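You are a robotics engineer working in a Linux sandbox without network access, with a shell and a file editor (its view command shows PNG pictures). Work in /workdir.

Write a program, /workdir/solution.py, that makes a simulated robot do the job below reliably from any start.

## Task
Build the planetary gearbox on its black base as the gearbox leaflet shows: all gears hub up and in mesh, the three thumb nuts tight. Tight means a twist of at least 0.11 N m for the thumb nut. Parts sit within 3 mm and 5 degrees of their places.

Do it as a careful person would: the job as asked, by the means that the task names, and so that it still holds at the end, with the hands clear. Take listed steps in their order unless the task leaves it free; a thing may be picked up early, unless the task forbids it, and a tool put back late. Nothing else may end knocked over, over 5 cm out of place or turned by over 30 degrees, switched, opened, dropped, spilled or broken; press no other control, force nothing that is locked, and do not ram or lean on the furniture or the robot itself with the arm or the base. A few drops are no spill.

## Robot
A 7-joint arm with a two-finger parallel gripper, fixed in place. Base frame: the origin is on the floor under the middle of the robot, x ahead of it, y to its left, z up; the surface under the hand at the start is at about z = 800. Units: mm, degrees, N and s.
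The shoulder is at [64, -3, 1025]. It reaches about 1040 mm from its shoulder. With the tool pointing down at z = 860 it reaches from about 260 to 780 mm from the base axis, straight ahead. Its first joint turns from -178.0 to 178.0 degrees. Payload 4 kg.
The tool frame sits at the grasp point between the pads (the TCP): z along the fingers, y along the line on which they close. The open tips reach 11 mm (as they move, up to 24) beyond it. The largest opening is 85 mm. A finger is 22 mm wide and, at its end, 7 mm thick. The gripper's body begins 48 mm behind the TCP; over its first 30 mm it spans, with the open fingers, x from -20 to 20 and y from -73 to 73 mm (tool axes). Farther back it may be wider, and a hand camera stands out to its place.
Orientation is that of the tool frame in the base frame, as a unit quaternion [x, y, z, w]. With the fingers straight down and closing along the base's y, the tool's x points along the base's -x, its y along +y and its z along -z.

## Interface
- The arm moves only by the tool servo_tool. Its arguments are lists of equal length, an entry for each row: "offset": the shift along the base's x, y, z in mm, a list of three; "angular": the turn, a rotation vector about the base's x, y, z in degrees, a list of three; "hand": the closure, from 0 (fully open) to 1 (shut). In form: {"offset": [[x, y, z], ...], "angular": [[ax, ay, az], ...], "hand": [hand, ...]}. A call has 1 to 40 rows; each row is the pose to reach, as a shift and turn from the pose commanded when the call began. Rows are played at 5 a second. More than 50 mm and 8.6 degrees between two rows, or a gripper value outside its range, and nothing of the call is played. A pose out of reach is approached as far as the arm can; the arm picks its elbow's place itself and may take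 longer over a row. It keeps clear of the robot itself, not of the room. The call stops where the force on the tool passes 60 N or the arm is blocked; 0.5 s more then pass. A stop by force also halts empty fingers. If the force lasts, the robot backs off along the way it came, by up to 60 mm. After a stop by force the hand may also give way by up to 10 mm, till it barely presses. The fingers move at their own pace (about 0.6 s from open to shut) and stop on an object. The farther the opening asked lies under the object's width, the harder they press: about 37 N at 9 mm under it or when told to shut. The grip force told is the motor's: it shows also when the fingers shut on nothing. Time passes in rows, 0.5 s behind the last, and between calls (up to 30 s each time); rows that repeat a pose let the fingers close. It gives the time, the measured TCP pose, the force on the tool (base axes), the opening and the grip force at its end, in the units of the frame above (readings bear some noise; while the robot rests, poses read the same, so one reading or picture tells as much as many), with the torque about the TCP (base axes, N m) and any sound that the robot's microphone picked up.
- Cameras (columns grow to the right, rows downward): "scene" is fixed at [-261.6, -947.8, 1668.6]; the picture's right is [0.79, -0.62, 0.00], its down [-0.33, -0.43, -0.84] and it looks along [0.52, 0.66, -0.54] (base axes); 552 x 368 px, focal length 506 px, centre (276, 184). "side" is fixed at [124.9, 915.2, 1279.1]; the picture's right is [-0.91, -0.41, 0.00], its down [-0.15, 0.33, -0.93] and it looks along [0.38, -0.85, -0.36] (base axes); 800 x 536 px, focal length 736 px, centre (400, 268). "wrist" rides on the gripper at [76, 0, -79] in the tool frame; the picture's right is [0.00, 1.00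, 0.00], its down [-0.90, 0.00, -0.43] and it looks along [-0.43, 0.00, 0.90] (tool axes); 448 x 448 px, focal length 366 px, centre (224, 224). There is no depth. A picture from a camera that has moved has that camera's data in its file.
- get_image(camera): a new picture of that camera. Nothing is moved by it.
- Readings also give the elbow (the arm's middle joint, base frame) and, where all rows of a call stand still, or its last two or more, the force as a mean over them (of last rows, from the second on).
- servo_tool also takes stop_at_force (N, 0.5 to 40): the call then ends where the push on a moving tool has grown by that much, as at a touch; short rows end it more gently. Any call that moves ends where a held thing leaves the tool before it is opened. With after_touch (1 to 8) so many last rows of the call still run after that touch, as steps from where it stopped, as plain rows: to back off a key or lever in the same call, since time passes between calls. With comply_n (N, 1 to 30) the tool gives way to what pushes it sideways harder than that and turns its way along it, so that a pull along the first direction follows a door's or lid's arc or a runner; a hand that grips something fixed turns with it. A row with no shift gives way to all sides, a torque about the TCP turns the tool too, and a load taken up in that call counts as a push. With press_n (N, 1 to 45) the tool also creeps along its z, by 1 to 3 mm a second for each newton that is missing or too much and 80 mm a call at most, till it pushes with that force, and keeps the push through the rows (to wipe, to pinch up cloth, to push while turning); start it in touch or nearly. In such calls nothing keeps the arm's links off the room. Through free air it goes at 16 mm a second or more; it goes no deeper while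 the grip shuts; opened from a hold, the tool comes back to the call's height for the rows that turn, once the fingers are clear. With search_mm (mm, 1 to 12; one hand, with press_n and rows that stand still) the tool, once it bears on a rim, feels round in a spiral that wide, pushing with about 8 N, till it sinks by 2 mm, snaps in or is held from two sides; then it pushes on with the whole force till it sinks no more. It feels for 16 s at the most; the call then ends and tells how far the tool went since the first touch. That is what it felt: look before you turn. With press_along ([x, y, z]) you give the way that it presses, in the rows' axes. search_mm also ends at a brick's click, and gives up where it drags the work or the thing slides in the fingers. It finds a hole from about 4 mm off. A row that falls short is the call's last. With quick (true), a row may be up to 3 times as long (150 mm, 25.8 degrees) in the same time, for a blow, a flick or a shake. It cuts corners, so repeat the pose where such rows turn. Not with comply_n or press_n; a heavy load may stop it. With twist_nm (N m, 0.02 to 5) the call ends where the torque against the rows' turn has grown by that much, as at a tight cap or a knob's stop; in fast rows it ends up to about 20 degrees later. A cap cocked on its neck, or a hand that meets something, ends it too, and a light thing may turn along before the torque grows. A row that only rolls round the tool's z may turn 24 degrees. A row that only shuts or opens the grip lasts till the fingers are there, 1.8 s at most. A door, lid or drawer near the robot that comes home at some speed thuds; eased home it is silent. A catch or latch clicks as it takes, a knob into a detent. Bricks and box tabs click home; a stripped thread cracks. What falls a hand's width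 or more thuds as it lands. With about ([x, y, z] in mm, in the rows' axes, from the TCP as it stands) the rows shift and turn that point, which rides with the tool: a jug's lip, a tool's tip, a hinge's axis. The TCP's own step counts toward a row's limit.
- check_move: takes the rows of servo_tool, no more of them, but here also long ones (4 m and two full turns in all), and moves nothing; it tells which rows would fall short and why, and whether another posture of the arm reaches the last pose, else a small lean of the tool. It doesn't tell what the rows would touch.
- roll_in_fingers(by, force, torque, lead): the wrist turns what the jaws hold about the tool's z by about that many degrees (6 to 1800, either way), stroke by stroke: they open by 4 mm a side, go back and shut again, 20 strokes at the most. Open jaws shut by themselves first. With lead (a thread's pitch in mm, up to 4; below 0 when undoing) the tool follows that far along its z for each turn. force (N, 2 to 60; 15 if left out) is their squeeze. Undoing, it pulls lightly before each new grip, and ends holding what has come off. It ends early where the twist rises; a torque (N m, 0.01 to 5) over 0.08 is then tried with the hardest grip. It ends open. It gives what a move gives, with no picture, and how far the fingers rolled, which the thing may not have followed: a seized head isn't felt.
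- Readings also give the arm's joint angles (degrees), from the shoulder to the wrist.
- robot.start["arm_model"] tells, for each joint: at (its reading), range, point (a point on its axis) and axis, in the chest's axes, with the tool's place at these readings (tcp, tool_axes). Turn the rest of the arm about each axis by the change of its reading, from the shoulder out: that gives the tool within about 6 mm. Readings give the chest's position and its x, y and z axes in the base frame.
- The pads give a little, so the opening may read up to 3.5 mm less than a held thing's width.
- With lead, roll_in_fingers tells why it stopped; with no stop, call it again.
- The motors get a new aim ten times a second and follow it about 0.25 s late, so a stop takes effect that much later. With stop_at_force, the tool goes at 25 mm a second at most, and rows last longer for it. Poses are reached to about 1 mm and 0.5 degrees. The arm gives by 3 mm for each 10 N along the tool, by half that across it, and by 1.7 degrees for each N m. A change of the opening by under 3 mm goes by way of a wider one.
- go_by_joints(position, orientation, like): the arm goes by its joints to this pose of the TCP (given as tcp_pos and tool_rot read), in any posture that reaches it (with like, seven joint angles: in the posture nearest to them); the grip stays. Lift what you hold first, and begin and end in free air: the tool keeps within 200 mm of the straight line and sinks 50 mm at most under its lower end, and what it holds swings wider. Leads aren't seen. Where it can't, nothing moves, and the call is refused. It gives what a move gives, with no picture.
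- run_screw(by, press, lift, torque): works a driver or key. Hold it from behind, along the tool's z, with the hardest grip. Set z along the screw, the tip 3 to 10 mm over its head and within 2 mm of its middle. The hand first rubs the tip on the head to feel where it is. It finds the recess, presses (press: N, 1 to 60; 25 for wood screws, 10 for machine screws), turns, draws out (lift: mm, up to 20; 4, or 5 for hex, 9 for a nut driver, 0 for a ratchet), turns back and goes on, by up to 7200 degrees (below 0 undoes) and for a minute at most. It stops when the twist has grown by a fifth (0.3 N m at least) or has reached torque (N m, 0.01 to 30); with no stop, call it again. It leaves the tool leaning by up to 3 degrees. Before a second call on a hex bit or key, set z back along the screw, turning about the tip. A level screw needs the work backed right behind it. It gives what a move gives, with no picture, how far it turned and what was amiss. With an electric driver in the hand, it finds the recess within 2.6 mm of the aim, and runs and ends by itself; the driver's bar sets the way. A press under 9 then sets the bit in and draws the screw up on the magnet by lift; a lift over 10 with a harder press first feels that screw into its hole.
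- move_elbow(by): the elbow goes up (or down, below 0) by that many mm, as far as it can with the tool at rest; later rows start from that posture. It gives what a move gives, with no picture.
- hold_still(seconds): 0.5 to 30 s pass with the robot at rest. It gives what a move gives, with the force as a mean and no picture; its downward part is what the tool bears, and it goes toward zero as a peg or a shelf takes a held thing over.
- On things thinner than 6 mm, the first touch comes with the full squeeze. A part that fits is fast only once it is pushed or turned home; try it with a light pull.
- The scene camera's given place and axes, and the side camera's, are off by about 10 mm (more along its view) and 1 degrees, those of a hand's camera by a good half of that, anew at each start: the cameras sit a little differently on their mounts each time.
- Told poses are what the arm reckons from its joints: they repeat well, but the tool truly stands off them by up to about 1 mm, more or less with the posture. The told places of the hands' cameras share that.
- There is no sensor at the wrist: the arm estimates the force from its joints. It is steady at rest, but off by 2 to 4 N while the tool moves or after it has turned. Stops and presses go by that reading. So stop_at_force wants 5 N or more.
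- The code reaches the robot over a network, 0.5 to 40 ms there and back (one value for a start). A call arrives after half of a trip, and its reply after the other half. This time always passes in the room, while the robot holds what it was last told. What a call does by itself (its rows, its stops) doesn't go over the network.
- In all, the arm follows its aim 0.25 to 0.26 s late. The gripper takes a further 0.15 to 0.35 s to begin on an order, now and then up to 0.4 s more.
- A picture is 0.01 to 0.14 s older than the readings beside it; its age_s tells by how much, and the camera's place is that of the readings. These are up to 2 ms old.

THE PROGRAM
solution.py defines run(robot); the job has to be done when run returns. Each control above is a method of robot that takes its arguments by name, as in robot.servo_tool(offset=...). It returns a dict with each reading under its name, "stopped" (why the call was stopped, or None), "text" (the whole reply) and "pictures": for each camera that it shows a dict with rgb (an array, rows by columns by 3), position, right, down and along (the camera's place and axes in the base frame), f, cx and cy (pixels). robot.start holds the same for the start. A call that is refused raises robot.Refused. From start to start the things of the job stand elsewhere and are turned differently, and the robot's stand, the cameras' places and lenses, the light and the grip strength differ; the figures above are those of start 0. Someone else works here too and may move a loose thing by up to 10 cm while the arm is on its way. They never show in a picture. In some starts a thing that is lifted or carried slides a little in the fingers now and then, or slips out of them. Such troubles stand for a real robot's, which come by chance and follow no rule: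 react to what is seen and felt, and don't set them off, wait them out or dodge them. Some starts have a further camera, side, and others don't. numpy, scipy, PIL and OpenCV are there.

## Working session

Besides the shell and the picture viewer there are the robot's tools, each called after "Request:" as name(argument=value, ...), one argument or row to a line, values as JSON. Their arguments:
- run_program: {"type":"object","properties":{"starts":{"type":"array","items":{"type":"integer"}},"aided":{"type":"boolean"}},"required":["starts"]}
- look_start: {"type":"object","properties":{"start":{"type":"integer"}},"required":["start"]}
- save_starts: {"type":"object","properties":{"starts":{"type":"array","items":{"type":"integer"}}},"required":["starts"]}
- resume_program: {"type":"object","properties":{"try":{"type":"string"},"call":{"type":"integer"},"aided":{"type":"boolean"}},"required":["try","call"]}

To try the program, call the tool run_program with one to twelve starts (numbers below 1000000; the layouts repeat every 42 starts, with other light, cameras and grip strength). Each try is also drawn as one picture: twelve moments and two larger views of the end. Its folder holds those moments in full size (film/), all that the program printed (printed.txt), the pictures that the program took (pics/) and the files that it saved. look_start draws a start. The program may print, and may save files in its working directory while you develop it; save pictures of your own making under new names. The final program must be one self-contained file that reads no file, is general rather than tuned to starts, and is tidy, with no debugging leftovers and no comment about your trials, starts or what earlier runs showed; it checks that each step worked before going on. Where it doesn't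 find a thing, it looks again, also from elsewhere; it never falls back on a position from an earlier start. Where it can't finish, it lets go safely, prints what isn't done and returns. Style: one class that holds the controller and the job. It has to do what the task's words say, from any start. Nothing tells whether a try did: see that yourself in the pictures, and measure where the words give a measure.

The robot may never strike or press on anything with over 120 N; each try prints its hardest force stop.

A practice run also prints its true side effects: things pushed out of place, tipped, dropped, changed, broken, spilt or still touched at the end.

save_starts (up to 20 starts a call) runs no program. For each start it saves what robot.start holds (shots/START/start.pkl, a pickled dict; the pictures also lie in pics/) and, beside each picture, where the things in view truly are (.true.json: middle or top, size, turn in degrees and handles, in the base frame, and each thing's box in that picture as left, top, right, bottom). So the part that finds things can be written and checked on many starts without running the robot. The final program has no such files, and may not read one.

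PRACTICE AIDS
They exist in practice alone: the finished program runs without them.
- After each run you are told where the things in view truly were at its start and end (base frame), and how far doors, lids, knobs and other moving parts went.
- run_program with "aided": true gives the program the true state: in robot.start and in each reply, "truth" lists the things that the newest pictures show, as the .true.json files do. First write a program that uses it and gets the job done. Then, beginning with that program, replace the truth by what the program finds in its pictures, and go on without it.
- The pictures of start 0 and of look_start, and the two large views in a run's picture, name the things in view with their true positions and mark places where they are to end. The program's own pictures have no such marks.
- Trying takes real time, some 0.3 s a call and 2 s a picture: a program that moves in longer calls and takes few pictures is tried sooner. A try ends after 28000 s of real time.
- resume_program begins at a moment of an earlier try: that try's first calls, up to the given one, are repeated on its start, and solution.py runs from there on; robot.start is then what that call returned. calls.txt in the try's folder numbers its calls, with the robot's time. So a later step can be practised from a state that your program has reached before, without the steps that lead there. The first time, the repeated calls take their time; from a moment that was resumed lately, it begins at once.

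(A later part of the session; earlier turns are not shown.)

```bash
cd /workdir/dev; sed -n 355,404p ../runs/017_start95/log.txt; cat data.py common.py
```

```text
@383 v130 VIEW_BASE 4 [500.77 225.3  865.57] tilt 0.0 spin 45.0 [29.3, 18.8, 16.4, 16.8]
@383 v130 CONFIRM True ring gear 1.07
@383 v130 FIT None
   #384 762.6 go_by {} -> [715.9, -87.7, 939.9] F[-2.8, -0.8, 1.0] T[-0.28, -0.06, -0.05] w85.0/0.0 q[-7, 46, 1, 58, -1, 67, -87]  
   #386 770.6 go_by {} -> [706.5, -49.9, 937.9] F[-0.5, -1.4, -0.7] T[0.12, -0.11, -0.09] w85.0/0.1 q[-6, 35, -2, 83, 3, 36, 56]  
@387 v132 INSPECT True bearing bridge [744.74 -68.76 816.42] tilt 0.39 score 1.06 was 1.06
   #388 772.6 servo 3r [0. 0. 0.] [0. 0. 0.]  -> [706.4, -49.8, 938.2] F[-1.1, -0.7, -1.0] T[0.04, -0.26, -0.14] w45.2/0.0 q[-6, 35, -2, 83, 3, 36, 56]  
   #389 774.8 go_by {} -> [743.0, -65.2, 910.2] F[-2.1, 0.2, 1.7] T[-0.18, 0.14, 0.02] w45.2/0.1 q[-6, 49, -1, 57, 1, 61, 27]  
   #390 777.0 go_by {} -> [744.8, -69.3, 886.5] F[-0.4, -1.6, -0.5] T[0.25, -0.06, -0.05] w45.2/0.0 q[-5, 63, 3, 30, -2, 87, -1]  
   #392 777.9 servo 2r [ -0.66  -1.08 -14.18] [ 0.   0.  -0.1]  -> [743.9, -70.5, 873.2] F[-1.3, -0.1, 1.0] T[-0.09, -0.01, -0.17] w45.2/0.1 q[-6, 63, 0, 33, 0, 84, -2]  
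   #393 780.0 servo 8r [  0.   0. -34.] [ 0. -0. -0.] {'stop_at_force': 10} -> [743.7, -69.6, 838.9] F[2.8, -0.2, -0.2] T[-0.05, 0.38, 0.18] w45.2/0.1 q[-6, 64, 0, 36, 0, 79, -2]  
   #394 781.7 servo 3r [0. 0. 0.] [ 0. -0. -0.]  -> [743.8, -69.7, 839.2] F[2.2, -0.3, -1.4] T[0.0, 0.27, 0.12] w33.9/20.8 q[-6, 64, 0, 36, 0, 79, -2]  
@395 v134 CHECK_GRIP bearing bridge [ 0.23  0.   -0.02] [0.   0.04 0.08] 0.99
   #396 784.2 servo 8r [ 0.  0. 30.] [ 0. -0. -0.] {'stop_at_force': 14} -> [744.3, -69.6, 868.6] F[-1.1, -0.4, -2.6] T[0.19, -0.23, -0.25] w33.9/21.0 q[-6, 63, 0, 33, 0, 84, -2]  
@396 v134 PICK True bearing bridge [744.05 -69.84 816.25] pitch 0.00 roll -2.10 gap 11 w 33.90 21.00
   #397 785.8 servo 5r [ 0.  0. 75.] [ 0. -0. -0.]  -> [743.9, -69.5, 944.1] F[-1.8, -1.6, 0.4] T[0.28, -0.18, -0.08] w33.9/20.8 q[-6, 64, 0, 19, 0, 98, -2]  
   #398 787.8 go_by {} -> [663.4, 113.2, 974.2] F[0.3, -1.1, -1.7] T[0.25, 0.11, -0.15] w33.9/20.8 q[11, 46, 0, 50, 0, 84, -7]  
   #399 789.9 go_by {} -> [499.7, 225.3, 978.3] F[-0.9, -0.5, -1.8] T[0.3, -0.17, -0.15] w33.9/20.7 q[27, 28, 0, 82, 0, 70, -12]  
@400 v135 CHECK_GRIP bearing bridge [ 0.29  0.   -0.02] [0.   0.1  0.04] 0.95
   #401 791.5 servo 4r [ -0.23  -0.06 -10.02] [-0.   0.1  0. ] {'stop_at_force': 10} -> [500.1, 225.2, 967.6] F[-1.1, -0.7, 0.1] T[-0.05, -0.3, 0.1] w33.9/21.0 q[27, 29, 0, 83, 0, 68, -12]  
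   #402 794.8 servo 23r [  0.     0.   -34.77] [-0.  0.  0.] {'stop_at_force': 9} -> [499.9, 225.5, 952.7] F[-0.8, -0.2, 0.9] T[0.06, -0.05, -0.03] w33.9/20.9 q[27, 30, 0, 84, 0, 66, -12] stopped in row 14: TOUCH 
   #403 796.4 servo 14r [  0.     0.   -19.87] [-0.  0.  0.] {'stop_at_force': 9} -> [499.9, 225.5, 952.7] F[-0.2, -0.4, 0.7] T[0.07, -0.06, 0.0] w33.9/21.7 q[27, 30, 0, 84, 0, 66, -12] stopped in row 5: TOUCH 
@403 v135 LOWER 14.87
   #404 800.9 servo 20r [0. 0. 0.] [-0.  0.  0.] {'press_n': 4} -> [500.5, 225.0, 952.3] F[-0.7, -0.4, 2.8] T[0.15, 0.08, -0.03] w33.5/21.2 q[27, 30, 0, 84, 0, 66, -12]  
   #405 802.4 servo 14r [  0.     0.   -19.47] [ 0. -0. -0.] {'stop_at_force': 9} -> [500.3, 224.8, 951.9] F[-0.7, 0.3, -0.9] T[0.03, -0.07, 0.11] w33.5/21.1 q[27, 30, 0, 84, 0, 66, -12] stopped in row 5: TOUCH 
   #406 803.8 servo 13r [  0.     0.   -19.07] [ 0. -0. -0.] {'stop_at_force': 9} -> [500.4, 224.9, 951.9] F[1.0, 0.4, 0.5] T[-0.17, 0.17, 0.02] w33.5/21.0 q[27, 30, 0, 84, 0, 66, -12] stopped in row 5: TOUCH 
@406 v135 LOWER 14.07
   #407 808.4 servo 20r [0. 0. 0.] [ 0. -0. -0.] {'press_n': 4} -> [500.3, 225.0, 951.7] F[1.5, 1.1, 0.1] T[-0.06, -0.09, -0.05] w33.5/21.1 q[27, 30, 0, 84, 0, 66, -12]  
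   #408 809.8 servo 13r [  0.     0.   -18.87] [-0.  0.  0.] {'stop_at_force': 9} -> [500.2, 225.0, 951.7] F[-1.2, -1.4, 1.1] T[0.09, -0.11, -0.09] w33.5/21.1 q[27, 30, 0, 84, 0, 66, -12] stopped in row 5: TOUCH 
   #409 811.3 servo 13r [  0.     0.   -18.87] [-0.  0.  0.] {'stop_at_force': 9} -> [500.3, 225.1, 951.7] F[0.0, 1.4, -0.2] T[-0.18, 0.07, -0.07] w33.5/21.2 q[27, 30, 0, 84, 0, 66, -12] stopped in row 5: TOUCH 
@409 v135 LOWER 13.87
   #410 820.7 servo 3r [0. 0. 0.] [-0.  0.  0.] {'press_n': 8, 'search_mm': 4} -> [502.0, 223.5, 936.3] F[-0.5, 0.7, 0.1] T[-0.1, 0.41, 0.18] w32.8/20.4 q[26, 30, 0, 86, 0, 63, -12] stopped in row 3: it sank and bears again, or is held from two sides; the commanded pose is now the measured one {'the tool went since the first touch': [1.5, -1.7, -15.3]}
   #411 822.0 servo 4r [ 0.    0.   -3.47] [ 0. -0. -0.] {'stop_at_force': 9} -> [502.0, 223.6, 936.3] F[-0.5, 0.5, 6.0] T[-0.26, 0.18, -0.11] w32.8/20.9 q[26, 30, 0, 86, 0, 63, -12]  
@411 v135 LOWER -1.53
@411 v135 INSERT True
   #412 823.9 servo 3r [0. 0. 0.] [ 0. -0. -0.]  -> [502.0, 223.5, 936.2] F[0.2, -0.1, 0.8] T[-0.04, -0.06, -0.06] w38.2/0.1 q[26, 30, 0, 86, 0, 63, -12]  
   #413 825.4 servo 5r [-0.08 -0.11 48.  ] [ 0. -0. -0.]  -> [501.8, 223.3, 980.8] F[0.5, 0.3, 0.5] T[0.05, -0.25, -0.04] w38.2/0.0 q[26, 28, 0, 82, 0, 70, -12]  
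   #414 827.3 servo 3r [0. 0. 0.] [ 0. -0. -0.]  -> [501.9, 223.2, 980.7] F[0.1, 1.4, -0.3] T[-0.1, -0.32, -0.04] w85.0/0.1 q[26, 28, 0, 82, 0, 70, -12]  
   #415 835.2 go_by {} -> [446.6, 237.7, 1020.5] F[0.3, 2.0, 2.8] T[-0.44, -0.04, -0.08] w85.0/0.1 q[32, 18, 0, 90, 0, 67, 130]  
   #417 840.4 go_by {} -> [506.6, 258.9, 1026.7] F[-0.5, 0.4, 1.1] T[-0.13, -0.38, -0.09] w85.0/0.0 q[30, 26, 0, 77, 0, 72, 42]  
   #419 845.2 go_by {} -> [527.8, 198.3, 1026.0] F[0.5, 3.2, -0.1] T[-0.47, 0.03, -0.15] w85.0/0.0 q[24, 25, 1, 79, -1, 72, -40]  
   #421 850.5 go_by {} -> [467.9, 177.3, 1019.9] F[-0.2, 0.1, 1.2] T[-0.15, -0.13, 0.07] w85.0/0.2 q[24, 16, 1, 92, 0, 66, -131]  
@422 v139 VIEW_BASE 4 [500.77 225.3  865.57] tilt 0.0 spin 45.0 [10.9, 0.2, 1.8, 8.2]
@422 v139 CONFIRM False bearing bridge 0.37
   #423 866.7 go_by {} -> [446.1, 237.3, 1020.8] F[0.4, 1.4, 2.6] T[-0.51, -0.29, -0.04] w85.0/0.0 q[32, 18, 0, 90, 0, 67, 130]  
   #425 871.9 go_by {} -> [506.5, 259.1, 1026.4] F[1.0, 0.5, -0.8] T[0.04, -0.12, -0.14] w85.0/0.1 q[30, 26, -1, 77, 0, 72, 42]  
   #427 876.8 go_by {} -> [528.3, 198.3, 1025.6] F[0.8, 2.1, 1.6] T[-0.24, 0.19, -0.17] w85.0/0.1 q[23, 25, 1, 79, -1, 72, -40]  
   #429 882.1 go_by {} -> [467.2, 177.0, 1020.4] F[2.5, 2.0, 1.3] T[-0.3, 0.35, -0.04] w85.0/0.0 q[25, 16, 2, 92, -1, 66, -130]  
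@430 v143 VIEW_BASE 4 [500.77 225.3  865.57] tilt 0.0 spin 45.0 [28.4, 1.3, 2.4, 6.0]
   #431 891.4 go_by {} -> [661.1, -144.9, 1030.6] F[-1.4, 2.6, 0.5] T[-0.32, -0.33, -0.38] w85.0/0.1 q[-15, 26, -1, 80, 0, 48, 0]  
import sys,glob,pickle,os
from common import *
src=''.join(open(f).read() for f in sorted(glob.glob('/workdir/dev/p[0-9]_*.py')))
open('/workdir/dev/main.py','w').write(src)
from main import *
class Fake:
    def __init__(s,n): s.start=start(n%42)
    def get_image(s,camera): return {'pictures':{'wrist':s.p}}
def mkview(g,e):
    t=e['told']; g.robot.p=dict(rgb=cv2.imdecode(e['png'],1),position=t[:3,3],right=t[:3,0],down=t[:3,1],along=t[:3,2],f=e['f'],cx=224,cy=224)
    g.reading=dict(tcp_pos=e['tool'][:3,3],tool_rot=Rotation.from_matrix(e['tool'][:3,:3]).as_quat(),gripper_width=e['opening'])
    v=g.look(); v.tag=e['tag']; return v
def load(n):
    D=pickle.load(open(sorted(glob.glob(f'/workdir/runs/*_start{n}/D.pkl'))[0],'rb'))
    g=GearboxBuilder(Fake(n)); g.base=D['base']; g.mount_error=D['err']; g.mount=D['mount']; g.bench=g.base[2,3]-PLATE_HEIGHT
    return g,[mkview(g,e) for e in D['log']],D['truth']
SETS=[0,1,2,5,11,13,15,26,29,33,40]
def overlay(shape,pose,v,size=300,half=None,gain=1.2,draw=True):
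    c=apply(pose,shape.middle); u=project(v,c); half=half or max(shape.radius,shape.height/2)*1.5
    s=size/(2*half*v.f/np.linalg.norm(c-origin(v.camera)))
    M=np.array([[s,0,size/2-s*u[0]],[0,s,size/2-s*u[1]]])
    im=np.clip(cv2.warpAffine(v.image,M,(size,size),flags=cv2.INTER_CUBIC)*gain,0,255).astype(np.uint8)
    if draw:
        for p in visible_edges(shape,pose,v)[1]: cv2.circle(im,tuple(np.rint((M@np.r_[p,1])*16).astype(int).tolist()),12,(0,255,0),-1,cv2.LINE_AA,4)
    return im
BY={s.name:s for s in (PIN,SUN,PLANET,RING,BRIDGE,NUT)}
def load0():
    P=pickle.load(open('/workdir/runs/005_start0/P.pkl','rb')); g=GearboxBuilder(Fake(0)); x=np.load('/workdir/dev/x0.npy')[5:]; g.mount_error=shift(x[:3])@turn(x[3:]); V=[]
    for p in P:
        g.robot.p=p[1]; g.reading={'tcp_pos':p[2],'tool_rot':p[3],'gripper_width':p[4]}; V.append(g.look())
    return g,V
def brute(shape,c,views,tilts,reach=3):
    G=level_grid(reach,.7); H=[]
    for t in tilts:
        for a in attitudes(shape,t):
            p=placed(a,shape.middle,np.array(c,float)); s=match_scores(shape,p,views,G,200); H.append((s.max(),shift(G[s.argmax()])@p))
    H.sort(key=lambda h:-h[0])
    return max((refine(shape,p,views) for _,p in H[:4]),key=lambda r:r[1])
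def loadrun(name):
    d=sorted(glob.glob(f'/workdir/runs/{name}'))[-1]; n=int(d.split('start')[-1]); E=[]
    with open(d+'/V.pkl','rb') as f:
        while True:
            try: E.append(pickle.load(f))
            except EOFError: break
    g=GearboxBuilder(Fake(n)); e=E[-1]; g.base=e['base']; g.mount_error=e['err']; g.mount=e['mount']
    if g.base is not None: g.bench=g.base[2,3]-PLATE_HEIGHT
    return g,E
def resurvey(name,upto):
    """state after the survey that ended at view `upto`"""
    g,E=loadrun(name); k0=upto
    while E[k0-1]['tag']=='survey' and upto-k0<19: k0-=1
    e=E[upto]; g.base=e['base']; V=[mkview(g,x) for x in E[k0:upto+1]]
    g.fitted=[SimpleNamespace(shape=BY[n],pose=p,score=2) for n,p in e['fitted']]
    g.ground,g.bench_top=chart_bench(g.base,V)
    g.floors=np.where(g.ground>g.bench+RACK+1,np.float32(g.bench),g.ground)
    g.loose=[SimpleNamespace(shape=BY[n],pose=p,score=1) for n,p in E[min(upto+1,len(E)-1)]['parts']]; g.chart_obstacles()
    g.reading=dict(g.reading); g.aim=g.tool; g.reading['joint angles']=g.posture(g.aim)
    return g,E,V
def surveys(E):
    """index ranges of the surveys in a run"""
    out=[]; k=0
    while k<len(E):
        if E[k]['tag'] in('survey','view_base'):
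            j=k
            while j+1<len(E) and E[j+1]['tag'] in('survey','view_base') and j-k<23: j+=1
            out.append((k,j)); k=j
        k+=1
    return out
def state(name,k):
    """builder as after the survey that precedes view k (parts as logged at view k)"""
    g,E=loadrun(name); a,b=[s for s in surveys(E) if s[1]<=k][-1]
    g.base=E[b]['base']; V=[mkview(g,x) for x in E[a:b+1]]
    g.fitted=[new_part(BY[n],p,2) for n,p in E[b]['fitted']]
    g.ground,g.bench_top=chart_bench(g.base,V)
    g.floors=np.where(g.ground>g.bench+RACK+1,np.float32(g.bench),g.ground)
    on_plate = ndimage.binary_erosion(PLATE_AREA, iterations=2)
    g.floors[on_plate] = np.round(grown(g.heights_with(g.fitted), 4))[on_plate]
    g.loose=[new_part(BY[n],p,1) for n,p in E[k]['parts']]; g.chart_obstacles()
    g.reading=dict(g.reading); g.aim=g.tool; g.reading['joint angles']=g.posture(g.aim)
    return g,E,V
np.set_printoptions(precision=2,suppress=True,linewidth=200)
def surveys(E):
    out=[]; k=0; new=any(e['tag']=='view_base' for e in E)
    while k<len(E):
        if E[k]['tag']=='survey':
            j=k
            while j+1<len(E) and E[j+1]['tag']=='survey' and j-k<23: j+=1
            out.append((k-4*new,j)); k=j
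        k+=1
    return out
import pickle, json, glob, numpy as np
def truth(s):
    out=[]
    for f in sorted(glob.glob(f'/workdir/shots/{s}/pics/*.true.json')):
        for t in json.load(open(f))['things']:
            if not any(o['name']==t['name'] and o['centre']==t['centre'] for o in out): out.append(t)
    return out
def start(s): return pickle.load(open(f'/workdir/shots/{s}/start.pkl','rb'))
import cv2
def sheet(ims,cols,path='/tmp/a.png',scale=1,labels=None):
    ims=[np.ascontiguousarray(cv2.resize(np.ascontiguousarray(i),None,fx=scale,fy=scale,interpolation=cv2.INTER_CUBIC if scale>1 else cv2.INTER_AREA)) for i in ims]
    h=max(i.shape[0] for i in ims); w=max(i.shape[1] for i in ims)
    out=np.zeros((h*(-(-len(ims)//cols)),w*cols,3),np.uint8)
    for k,i in enumerate(ims):
        if i.ndim==2: i=np.dstack([i]*3)
        if labels: cv2.putText(i,str(labels[k]),(3,14),0,0.45,(0,255,0),1)
        out[k//cols*h:k//cols*h+i.shape[0],k%cols*w:k%cols*w+i.shape[1]]=i
    cv2.imwrite(path,out[:,:,::-1])
```

```bash
cd /workdir/dev; cat p1_geom.py p2_pics.py
```

```text
"""Builds the planetary gearbox: pins, sun gear, planet gears, ring gear, bridge, thumb nuts.

The wrist camera is calibrated on the base's three brass bushes. Parts are then found by
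matching the edges of simple solid models to its pictures. Lengths are in mm and angles in
degrees; a pose is a 4 x 4 matrix. A part's own frame has its origin in the middle of its
underside and z up its axis. The base's frame has its origin at the foot of the motor shaft
and x towards the rear post.
"""
import functools
import itertools
from types import SimpleNamespace

import cv2
import numpy as np
from scipy import ndimage
from scipy.optimize import least_squares
from scipy.spatial.transform import Rotation

X, Y, Z = np.eye(3)

PLATE_HEIGHT = 65.3          # top of the black plate over the bench
PLATE_BACK, PLATE_FRONT, PLATE_SIDE, PLATE_THICKNESS = 65.5, -52.5, 64.0, 12.0
BUSH_ANGLES, BUSH_CIRCLE = (60.0, -60.0, 180.0), 24.0
POST_ANGLES, POST_CIRCLE = (0.0, 120.0, -120.0), 55.0
SHOULDER, STUD_TOP, SHAFT_TOP = 40.8, 54.7, 17.7     # heights over the plate
BOARD, RACK = 8.0, 18.0      # heights of the boards and of the pin rack over the bench
LEAFLET_WIDTH, LEAFLET_LENGTH, LEAFLET_LEAN = 420.0, 297.0, 60.0
BENCH_GUESS = 800.0
PIN_DEPTH = 9.6
TOOTH_HEIGHT, ARM_THICKNESS = 12.0, 5.8
NUT_PITCH = 1.0
NUT_TWIST = 0.2              # N m; tight is 0.11 or more
SURE, LIKELY = 0.85, 0.6     # scores of a match to a picture
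WIDE_OPEN = 85.2
APPROACH = 48.0              # length of the straight way into and out of a grasp
MOST_LEAN = 63.0             # of the fingers from plumb
WRIST = -309.5 * Z           # where the last three joints meet, in the tool frame
LOOKOUT = np.array([420.0, 0.0, 1140.0])     # a place for the hand, well above everything


# ---------------------------------------------------------------- poses

def unit(v):
    return v / np.maximum(np.linalg.norm(v, axis=-1, keepdims=True), 1e-9)


def wrap(angle, period=360.0):
    return (angle + period / 2) % period - period / 2


def bearing(v):
    return float(np.degrees(np.arctan2(v[1], v[0])))


def towards(angle):
    """Level unit vector(s) with the given bearing(s)."""
    a = np.radians(angle)
    return np.stack([np.cos(a), np.sin(a), np.zeros_like(a)], axis=-1)


def angle_between(a, b):
    return float(np.degrees(np.arctan2(np.linalg.norm(np.cross(a, b)), np.dot(a, b))))


def shift(v):
    pose = np.eye(4)
    pose[:3, 3] = v
    return pose


def turn(rotation_vector):
    pose = np.eye(4)
    pose[:3, :3] = cv2.Rodrigues(np.radians(np.asarray(rotation_vector, float)))[0]
    return pose


def turn_vector(pose):
    return Rotation.from_matrix(pose[:3, :3]).as_rotvec(degrees=True)


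def swing(a, b):
    """The shortest turn that takes direction a to direction b."""
    axis = np.cross(a, b)
    if np.linalg.norm(axis) < 1e-6:
        axis = np.cross(a, X if abs(a[0]) < 0.9 else Y)
    return turn(unit(axis) * angle_between(a, b))


def inverse(pose):
    return np.linalg.inv(pose)


def apply(pose, points):
    return np.asarray(points, float) @ pose[:3, :3].T + pose[:3, 3]


def origin(pose):
    return pose[:3, 3].copy()


def axis_of(pose):
    return pose[:3, 2].copy()


def tilt_of(pose):
    return angle_between(axis_of(pose), Z)


def spin_of(pose):
    """Bearing of the x axis once the z axis has been swung plumb."""
    plumb = Z if pose[2, 2] > 0 else -Z
    return bearing((swing(axis_of(pose), plumb) @ pose)[:3, 0])


def placed(pose, local_point, at):
    """The pose, shifted so that one of its own points lies at the given place."""
    return shift(at - apply(pose, local_point)) @ pose


def blend(a, b, t):
    pose = turn(t * turn_vector(b @ inverse(a))) @ a
    pose[:3, 3] = (1 - t) * origin(a) + t * origin(b)
    return pose


def row_count(a, b, speed):
    """How many servo rows the step between two poses needs, as a fraction."""
    return max(np.linalg.norm(origin(b) - origin(a)) * 5 / speed, np.linalg.norm(turn_vector(b @ inverse(a))) / 7.2)


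def paced(poses, speed):
    """Evenly spaced servo rows along a chain of poses."""
    run = np.cumsum([0] + [row_count(a, b, speed) + 1e-6 for a, b in zip(poses, poses[1:])])
    places = np.interp(np.linspace(0, run[-1], int(run[-1]) + 2)[1:-1], run, np.arange(len(poses)))
    return [blend(poses[int(k)], poses[int(k) + 1], k % 1) for k in places] + [poses[-1]]


def plumb(pose, pivot):
    """The pose, swung upright about one of its own points."""
    return placed(swing(axis_of(pose), Z) @ pose, pivot, apply(pose, pivot))


def tool_attitude(pointing, camera_side):
    """Tool with its fingers along `pointing` and its camera towards that bearing."""
    return swing(-Z, pointing) @ turn(Z * camera_side) @ turn(X * 180)


# ---------------------------------------------------------------- the gripper's shape

def finger_reach(opening):
    """How far the fingertips reach beyond the TCP; they swing on 57.5 mm links."""
    return float(np.sqrt(57.5 ** 2 - (opening / 2 - 5.7) ** 2)) - 33.0


def finger_blocks(opening):
    """Each finger as stacked blocks, each block as eight corners in the tool frame."""
    tip, pad = finger_reach(opening), opening / 2
    levels = [(tip, 11, pad, pad + 7.2), (tip - 18, 11, pad, pad + 12), (tip - 37, 13.5, pad, pad + 19),
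              (tip - 47, 14, pad, pad + 32), (tip - 58, 19.5, min(pad + 1, 30), pad + 35),
              (-66, 19.5, 8, 62 + 0.25 * pad)]
    return [np.array([(sx * half, side * y, z) for z, half, *ys in pair for sx in (-1, 1) for y in ys])
            for side in (-1, 1) for pair in zip(levels, levels[1:])]


@functools.lru_cache(maxsize=256)
def finger_points(opening):
    weights = np.array([[u * v * w for u in (a, 1 - a) for v in (b, 1 - b) for w in (c, 1 - c)]
                        for a in np.linspace(0, 1, 5) for b in np.linspace(0, 1, 6) for c in np.linspace(0, 1, 4)])
    return np.concatenate([weights @ block for block in finger_blocks(opening)])


def block_points(*spans):
    return np.array(list(itertools.product(*(np.linspace(a, b, int((b - a) / 14) + 2) for a, b in spans))))


BODY_POINTS = np.concatenate(
    [radius * towards(np.arange(0, 360, 20.0)) + z * Z
     for radius, levels in ((44, range(-82, -150, -15)), (48, range(-150, -330, -20))) for z in levels]
    + [block_points((-20, 20), (-66, 66), (-85, -66)), block_points((-30, 30), (-30, 30), (-64, -63)),
       block_points((40, 112), (-26, 26), (-125, -68)), block_points((40, 80), (-48, 48), (-205, -165))])


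# ---------------------------------------------------------------- pictures

def project(view, points, camera=None):
    camera = view.camera if camera is None else camera
    local = (np.asarray(points, float) - camera[:3, 3]) @ camera[:3, :3]
    return local[..., :2] / np.maximum(local[..., 2:], 1.0) * view.f + view.centre


def on_level(view, pixels, height):
    """Where the rays through these pixels meet a level plane."""
    flat = (np.asarray(pixels, float) - view.centre) / view.f
    rays = np.concatenate([flat, np.ones_like(flat[..., :1])], -1) @ view.camera[:3, :3].T
    return origin(view.camera) + rays * (height - view.camera[2, 3]) / np.minimum(rays[..., 2:], -1e-3)


def sample(image, pixels, method=cv2.INTER_LINEAR):
    """Values of an image at a two-dimensional array of pixel positions; zero outside."""
    return cv2.remap(image.astype(np.float32), np.clip(pixels, -99, 9999).astype(np.float32), None, method)


def unhidden(view, points):
    """Which points lie inside the picture and are not behind a finger."""
    pixel = np.rint(project(view, points)).astype(int)
    rows, columns = view.clear.shape
    u, v = np.clip(pixel[..., 0], 3, columns - 4), np.clip(pixel[..., 1], 3, rows - 4)
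    local = apply(inverse(view.tool), points)
    between = (np.abs(local[..., 1]) < view.opening / 2 - 0.3) & (local[..., 2] < finger_reach(view.opening))
    return (u == pixel[..., 0]) & (v == pixel[..., 1]) & (view.clear[v, u] | between)


def brassiness(image):
    red, green, blue = np.moveaxis(image.astype(np.float32), -1, 0)
    return (np.minimum(red, 1.4 * green) - blue - np.maximum(red - 1.8 * green, 0)) / (red + blue + 20)


def bush_points(base):
    return apply(base, BUSH_CIRCLE * towards(np.array(BUSH_ANGLES)))


def spot_base(view, height):
    """Rough pose of the base, but for thirds of a turn: three brass spots on a black field."""
    light = view.image.mean(axis=2)
    yellow = view.image[..., :2].mean(axis=2) - view.image[..., 2]
    dark = 0.42 * np.percentile(light, 90)
    on_black = cv2.medianBlur(light.astype(np.uint8), 41) < dark
    spots = (brassiness(view.image) > 0.22) & (yellow > 0.25 * dark) & on_black & view.clear
    _, _, boxes, _ = cv2.connectedComponentsWithStats(cv2.dilate(spots.astype(np.uint8), np.ones((3, 3))))
    boxes = np.array([box for box in boxes[1:] if 6 <= min(box[2:4]) and max(box[2:4]) <= 45]).reshape(-1, 5)
    boxes = boxes[np.argsort(-boxes[:, 4])[:25]]
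    points = on_level(view, boxes[:, :2] + (boxes[:, 2:4] - 1) / 2, height)
    best, best_error = None, 0.12
    for triple in itertools.combinations(points, 3):
        corners = np.array(triple)
        sides = np.linalg.norm(corners - np.roll(corners, 1, axis=0), axis=1) / (BUSH_CIRCLE * np.sqrt(3))
        if abs(sides.mean() - 1) > 0.15 or np.ptp(sides) > best_error:
            continue
        middle = corners.mean(axis=0)
        around = middle + towards(np.arange(0, 360, 10.0))[:, None] * np.array([[35], [40], [45]])
        if np.mean(sample(light, project(view, around)) < dark) > 0.65:
            spin = np.angle(sum(np.exp(3j * np.radians(bearing(middle - c))) for c in corners), deg=True) / 3
            best, best_error = shift(middle) @ turn(Z * spin), np.ptp(sides)
    return best


def bush_pixel(view, guess):
    """Exact pixel of the middle of a bush near the guessed point, or None."""
    spokes, radii = towards(np.arange(0, 360, 7.5)), np.arange(2.0, 8.1, 0.1)
    yellow = view.image[..., :2].mean(axis=2) - 0.6 * view.image[..., 2]
    terms = np.c_[spokes[:, :2], np.ones(len(spokes))]
    middle = np.array(guess, float)
    for _ in range(4):
        if not unhidden(view, middle + 7 * spokes).all():
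            return None
        profile = sample(yellow, project(view, middle + spokes[:, None] * radii[:, None]))
        floor = 0.65 * profile.min(axis=1, keepdims=True) + 0.35 * profile.max(axis=1, keepdims=True)
        weight = np.maximum(profile - floor, 1e-6)
        radius = weight @ radii / weight.sum(axis=1)
        circle = least_squares(lambda q, r=radius: terms @ q - r, [0, 0, 5], loss="cauchy", f_scale=0.15)
        middle[:2] += circle.x[:2]
    good = np.percentile(np.abs(circle.fun), 70) < 0.2 and abs(circle.x[2] - 5) < 0.7
    return project(view, middle) if good else None


def plate_lightness(views, base):
    """Mean brightness just inside the plate's corners: low only for the true heading."""
    corners = apply(base, [[(x, y, 0) for x in (PLATE_FRONT + inset, PLATE_BACK - inset)
                            for y in (inset - PLATE_SIDE, PLATE_SIDE - inset)] for inset in (2.5, 4, 6)])
    return np.concatenate([sample(v.image, project(v, corners))[unhidden(v, corners)] for v in views]).mean()
```

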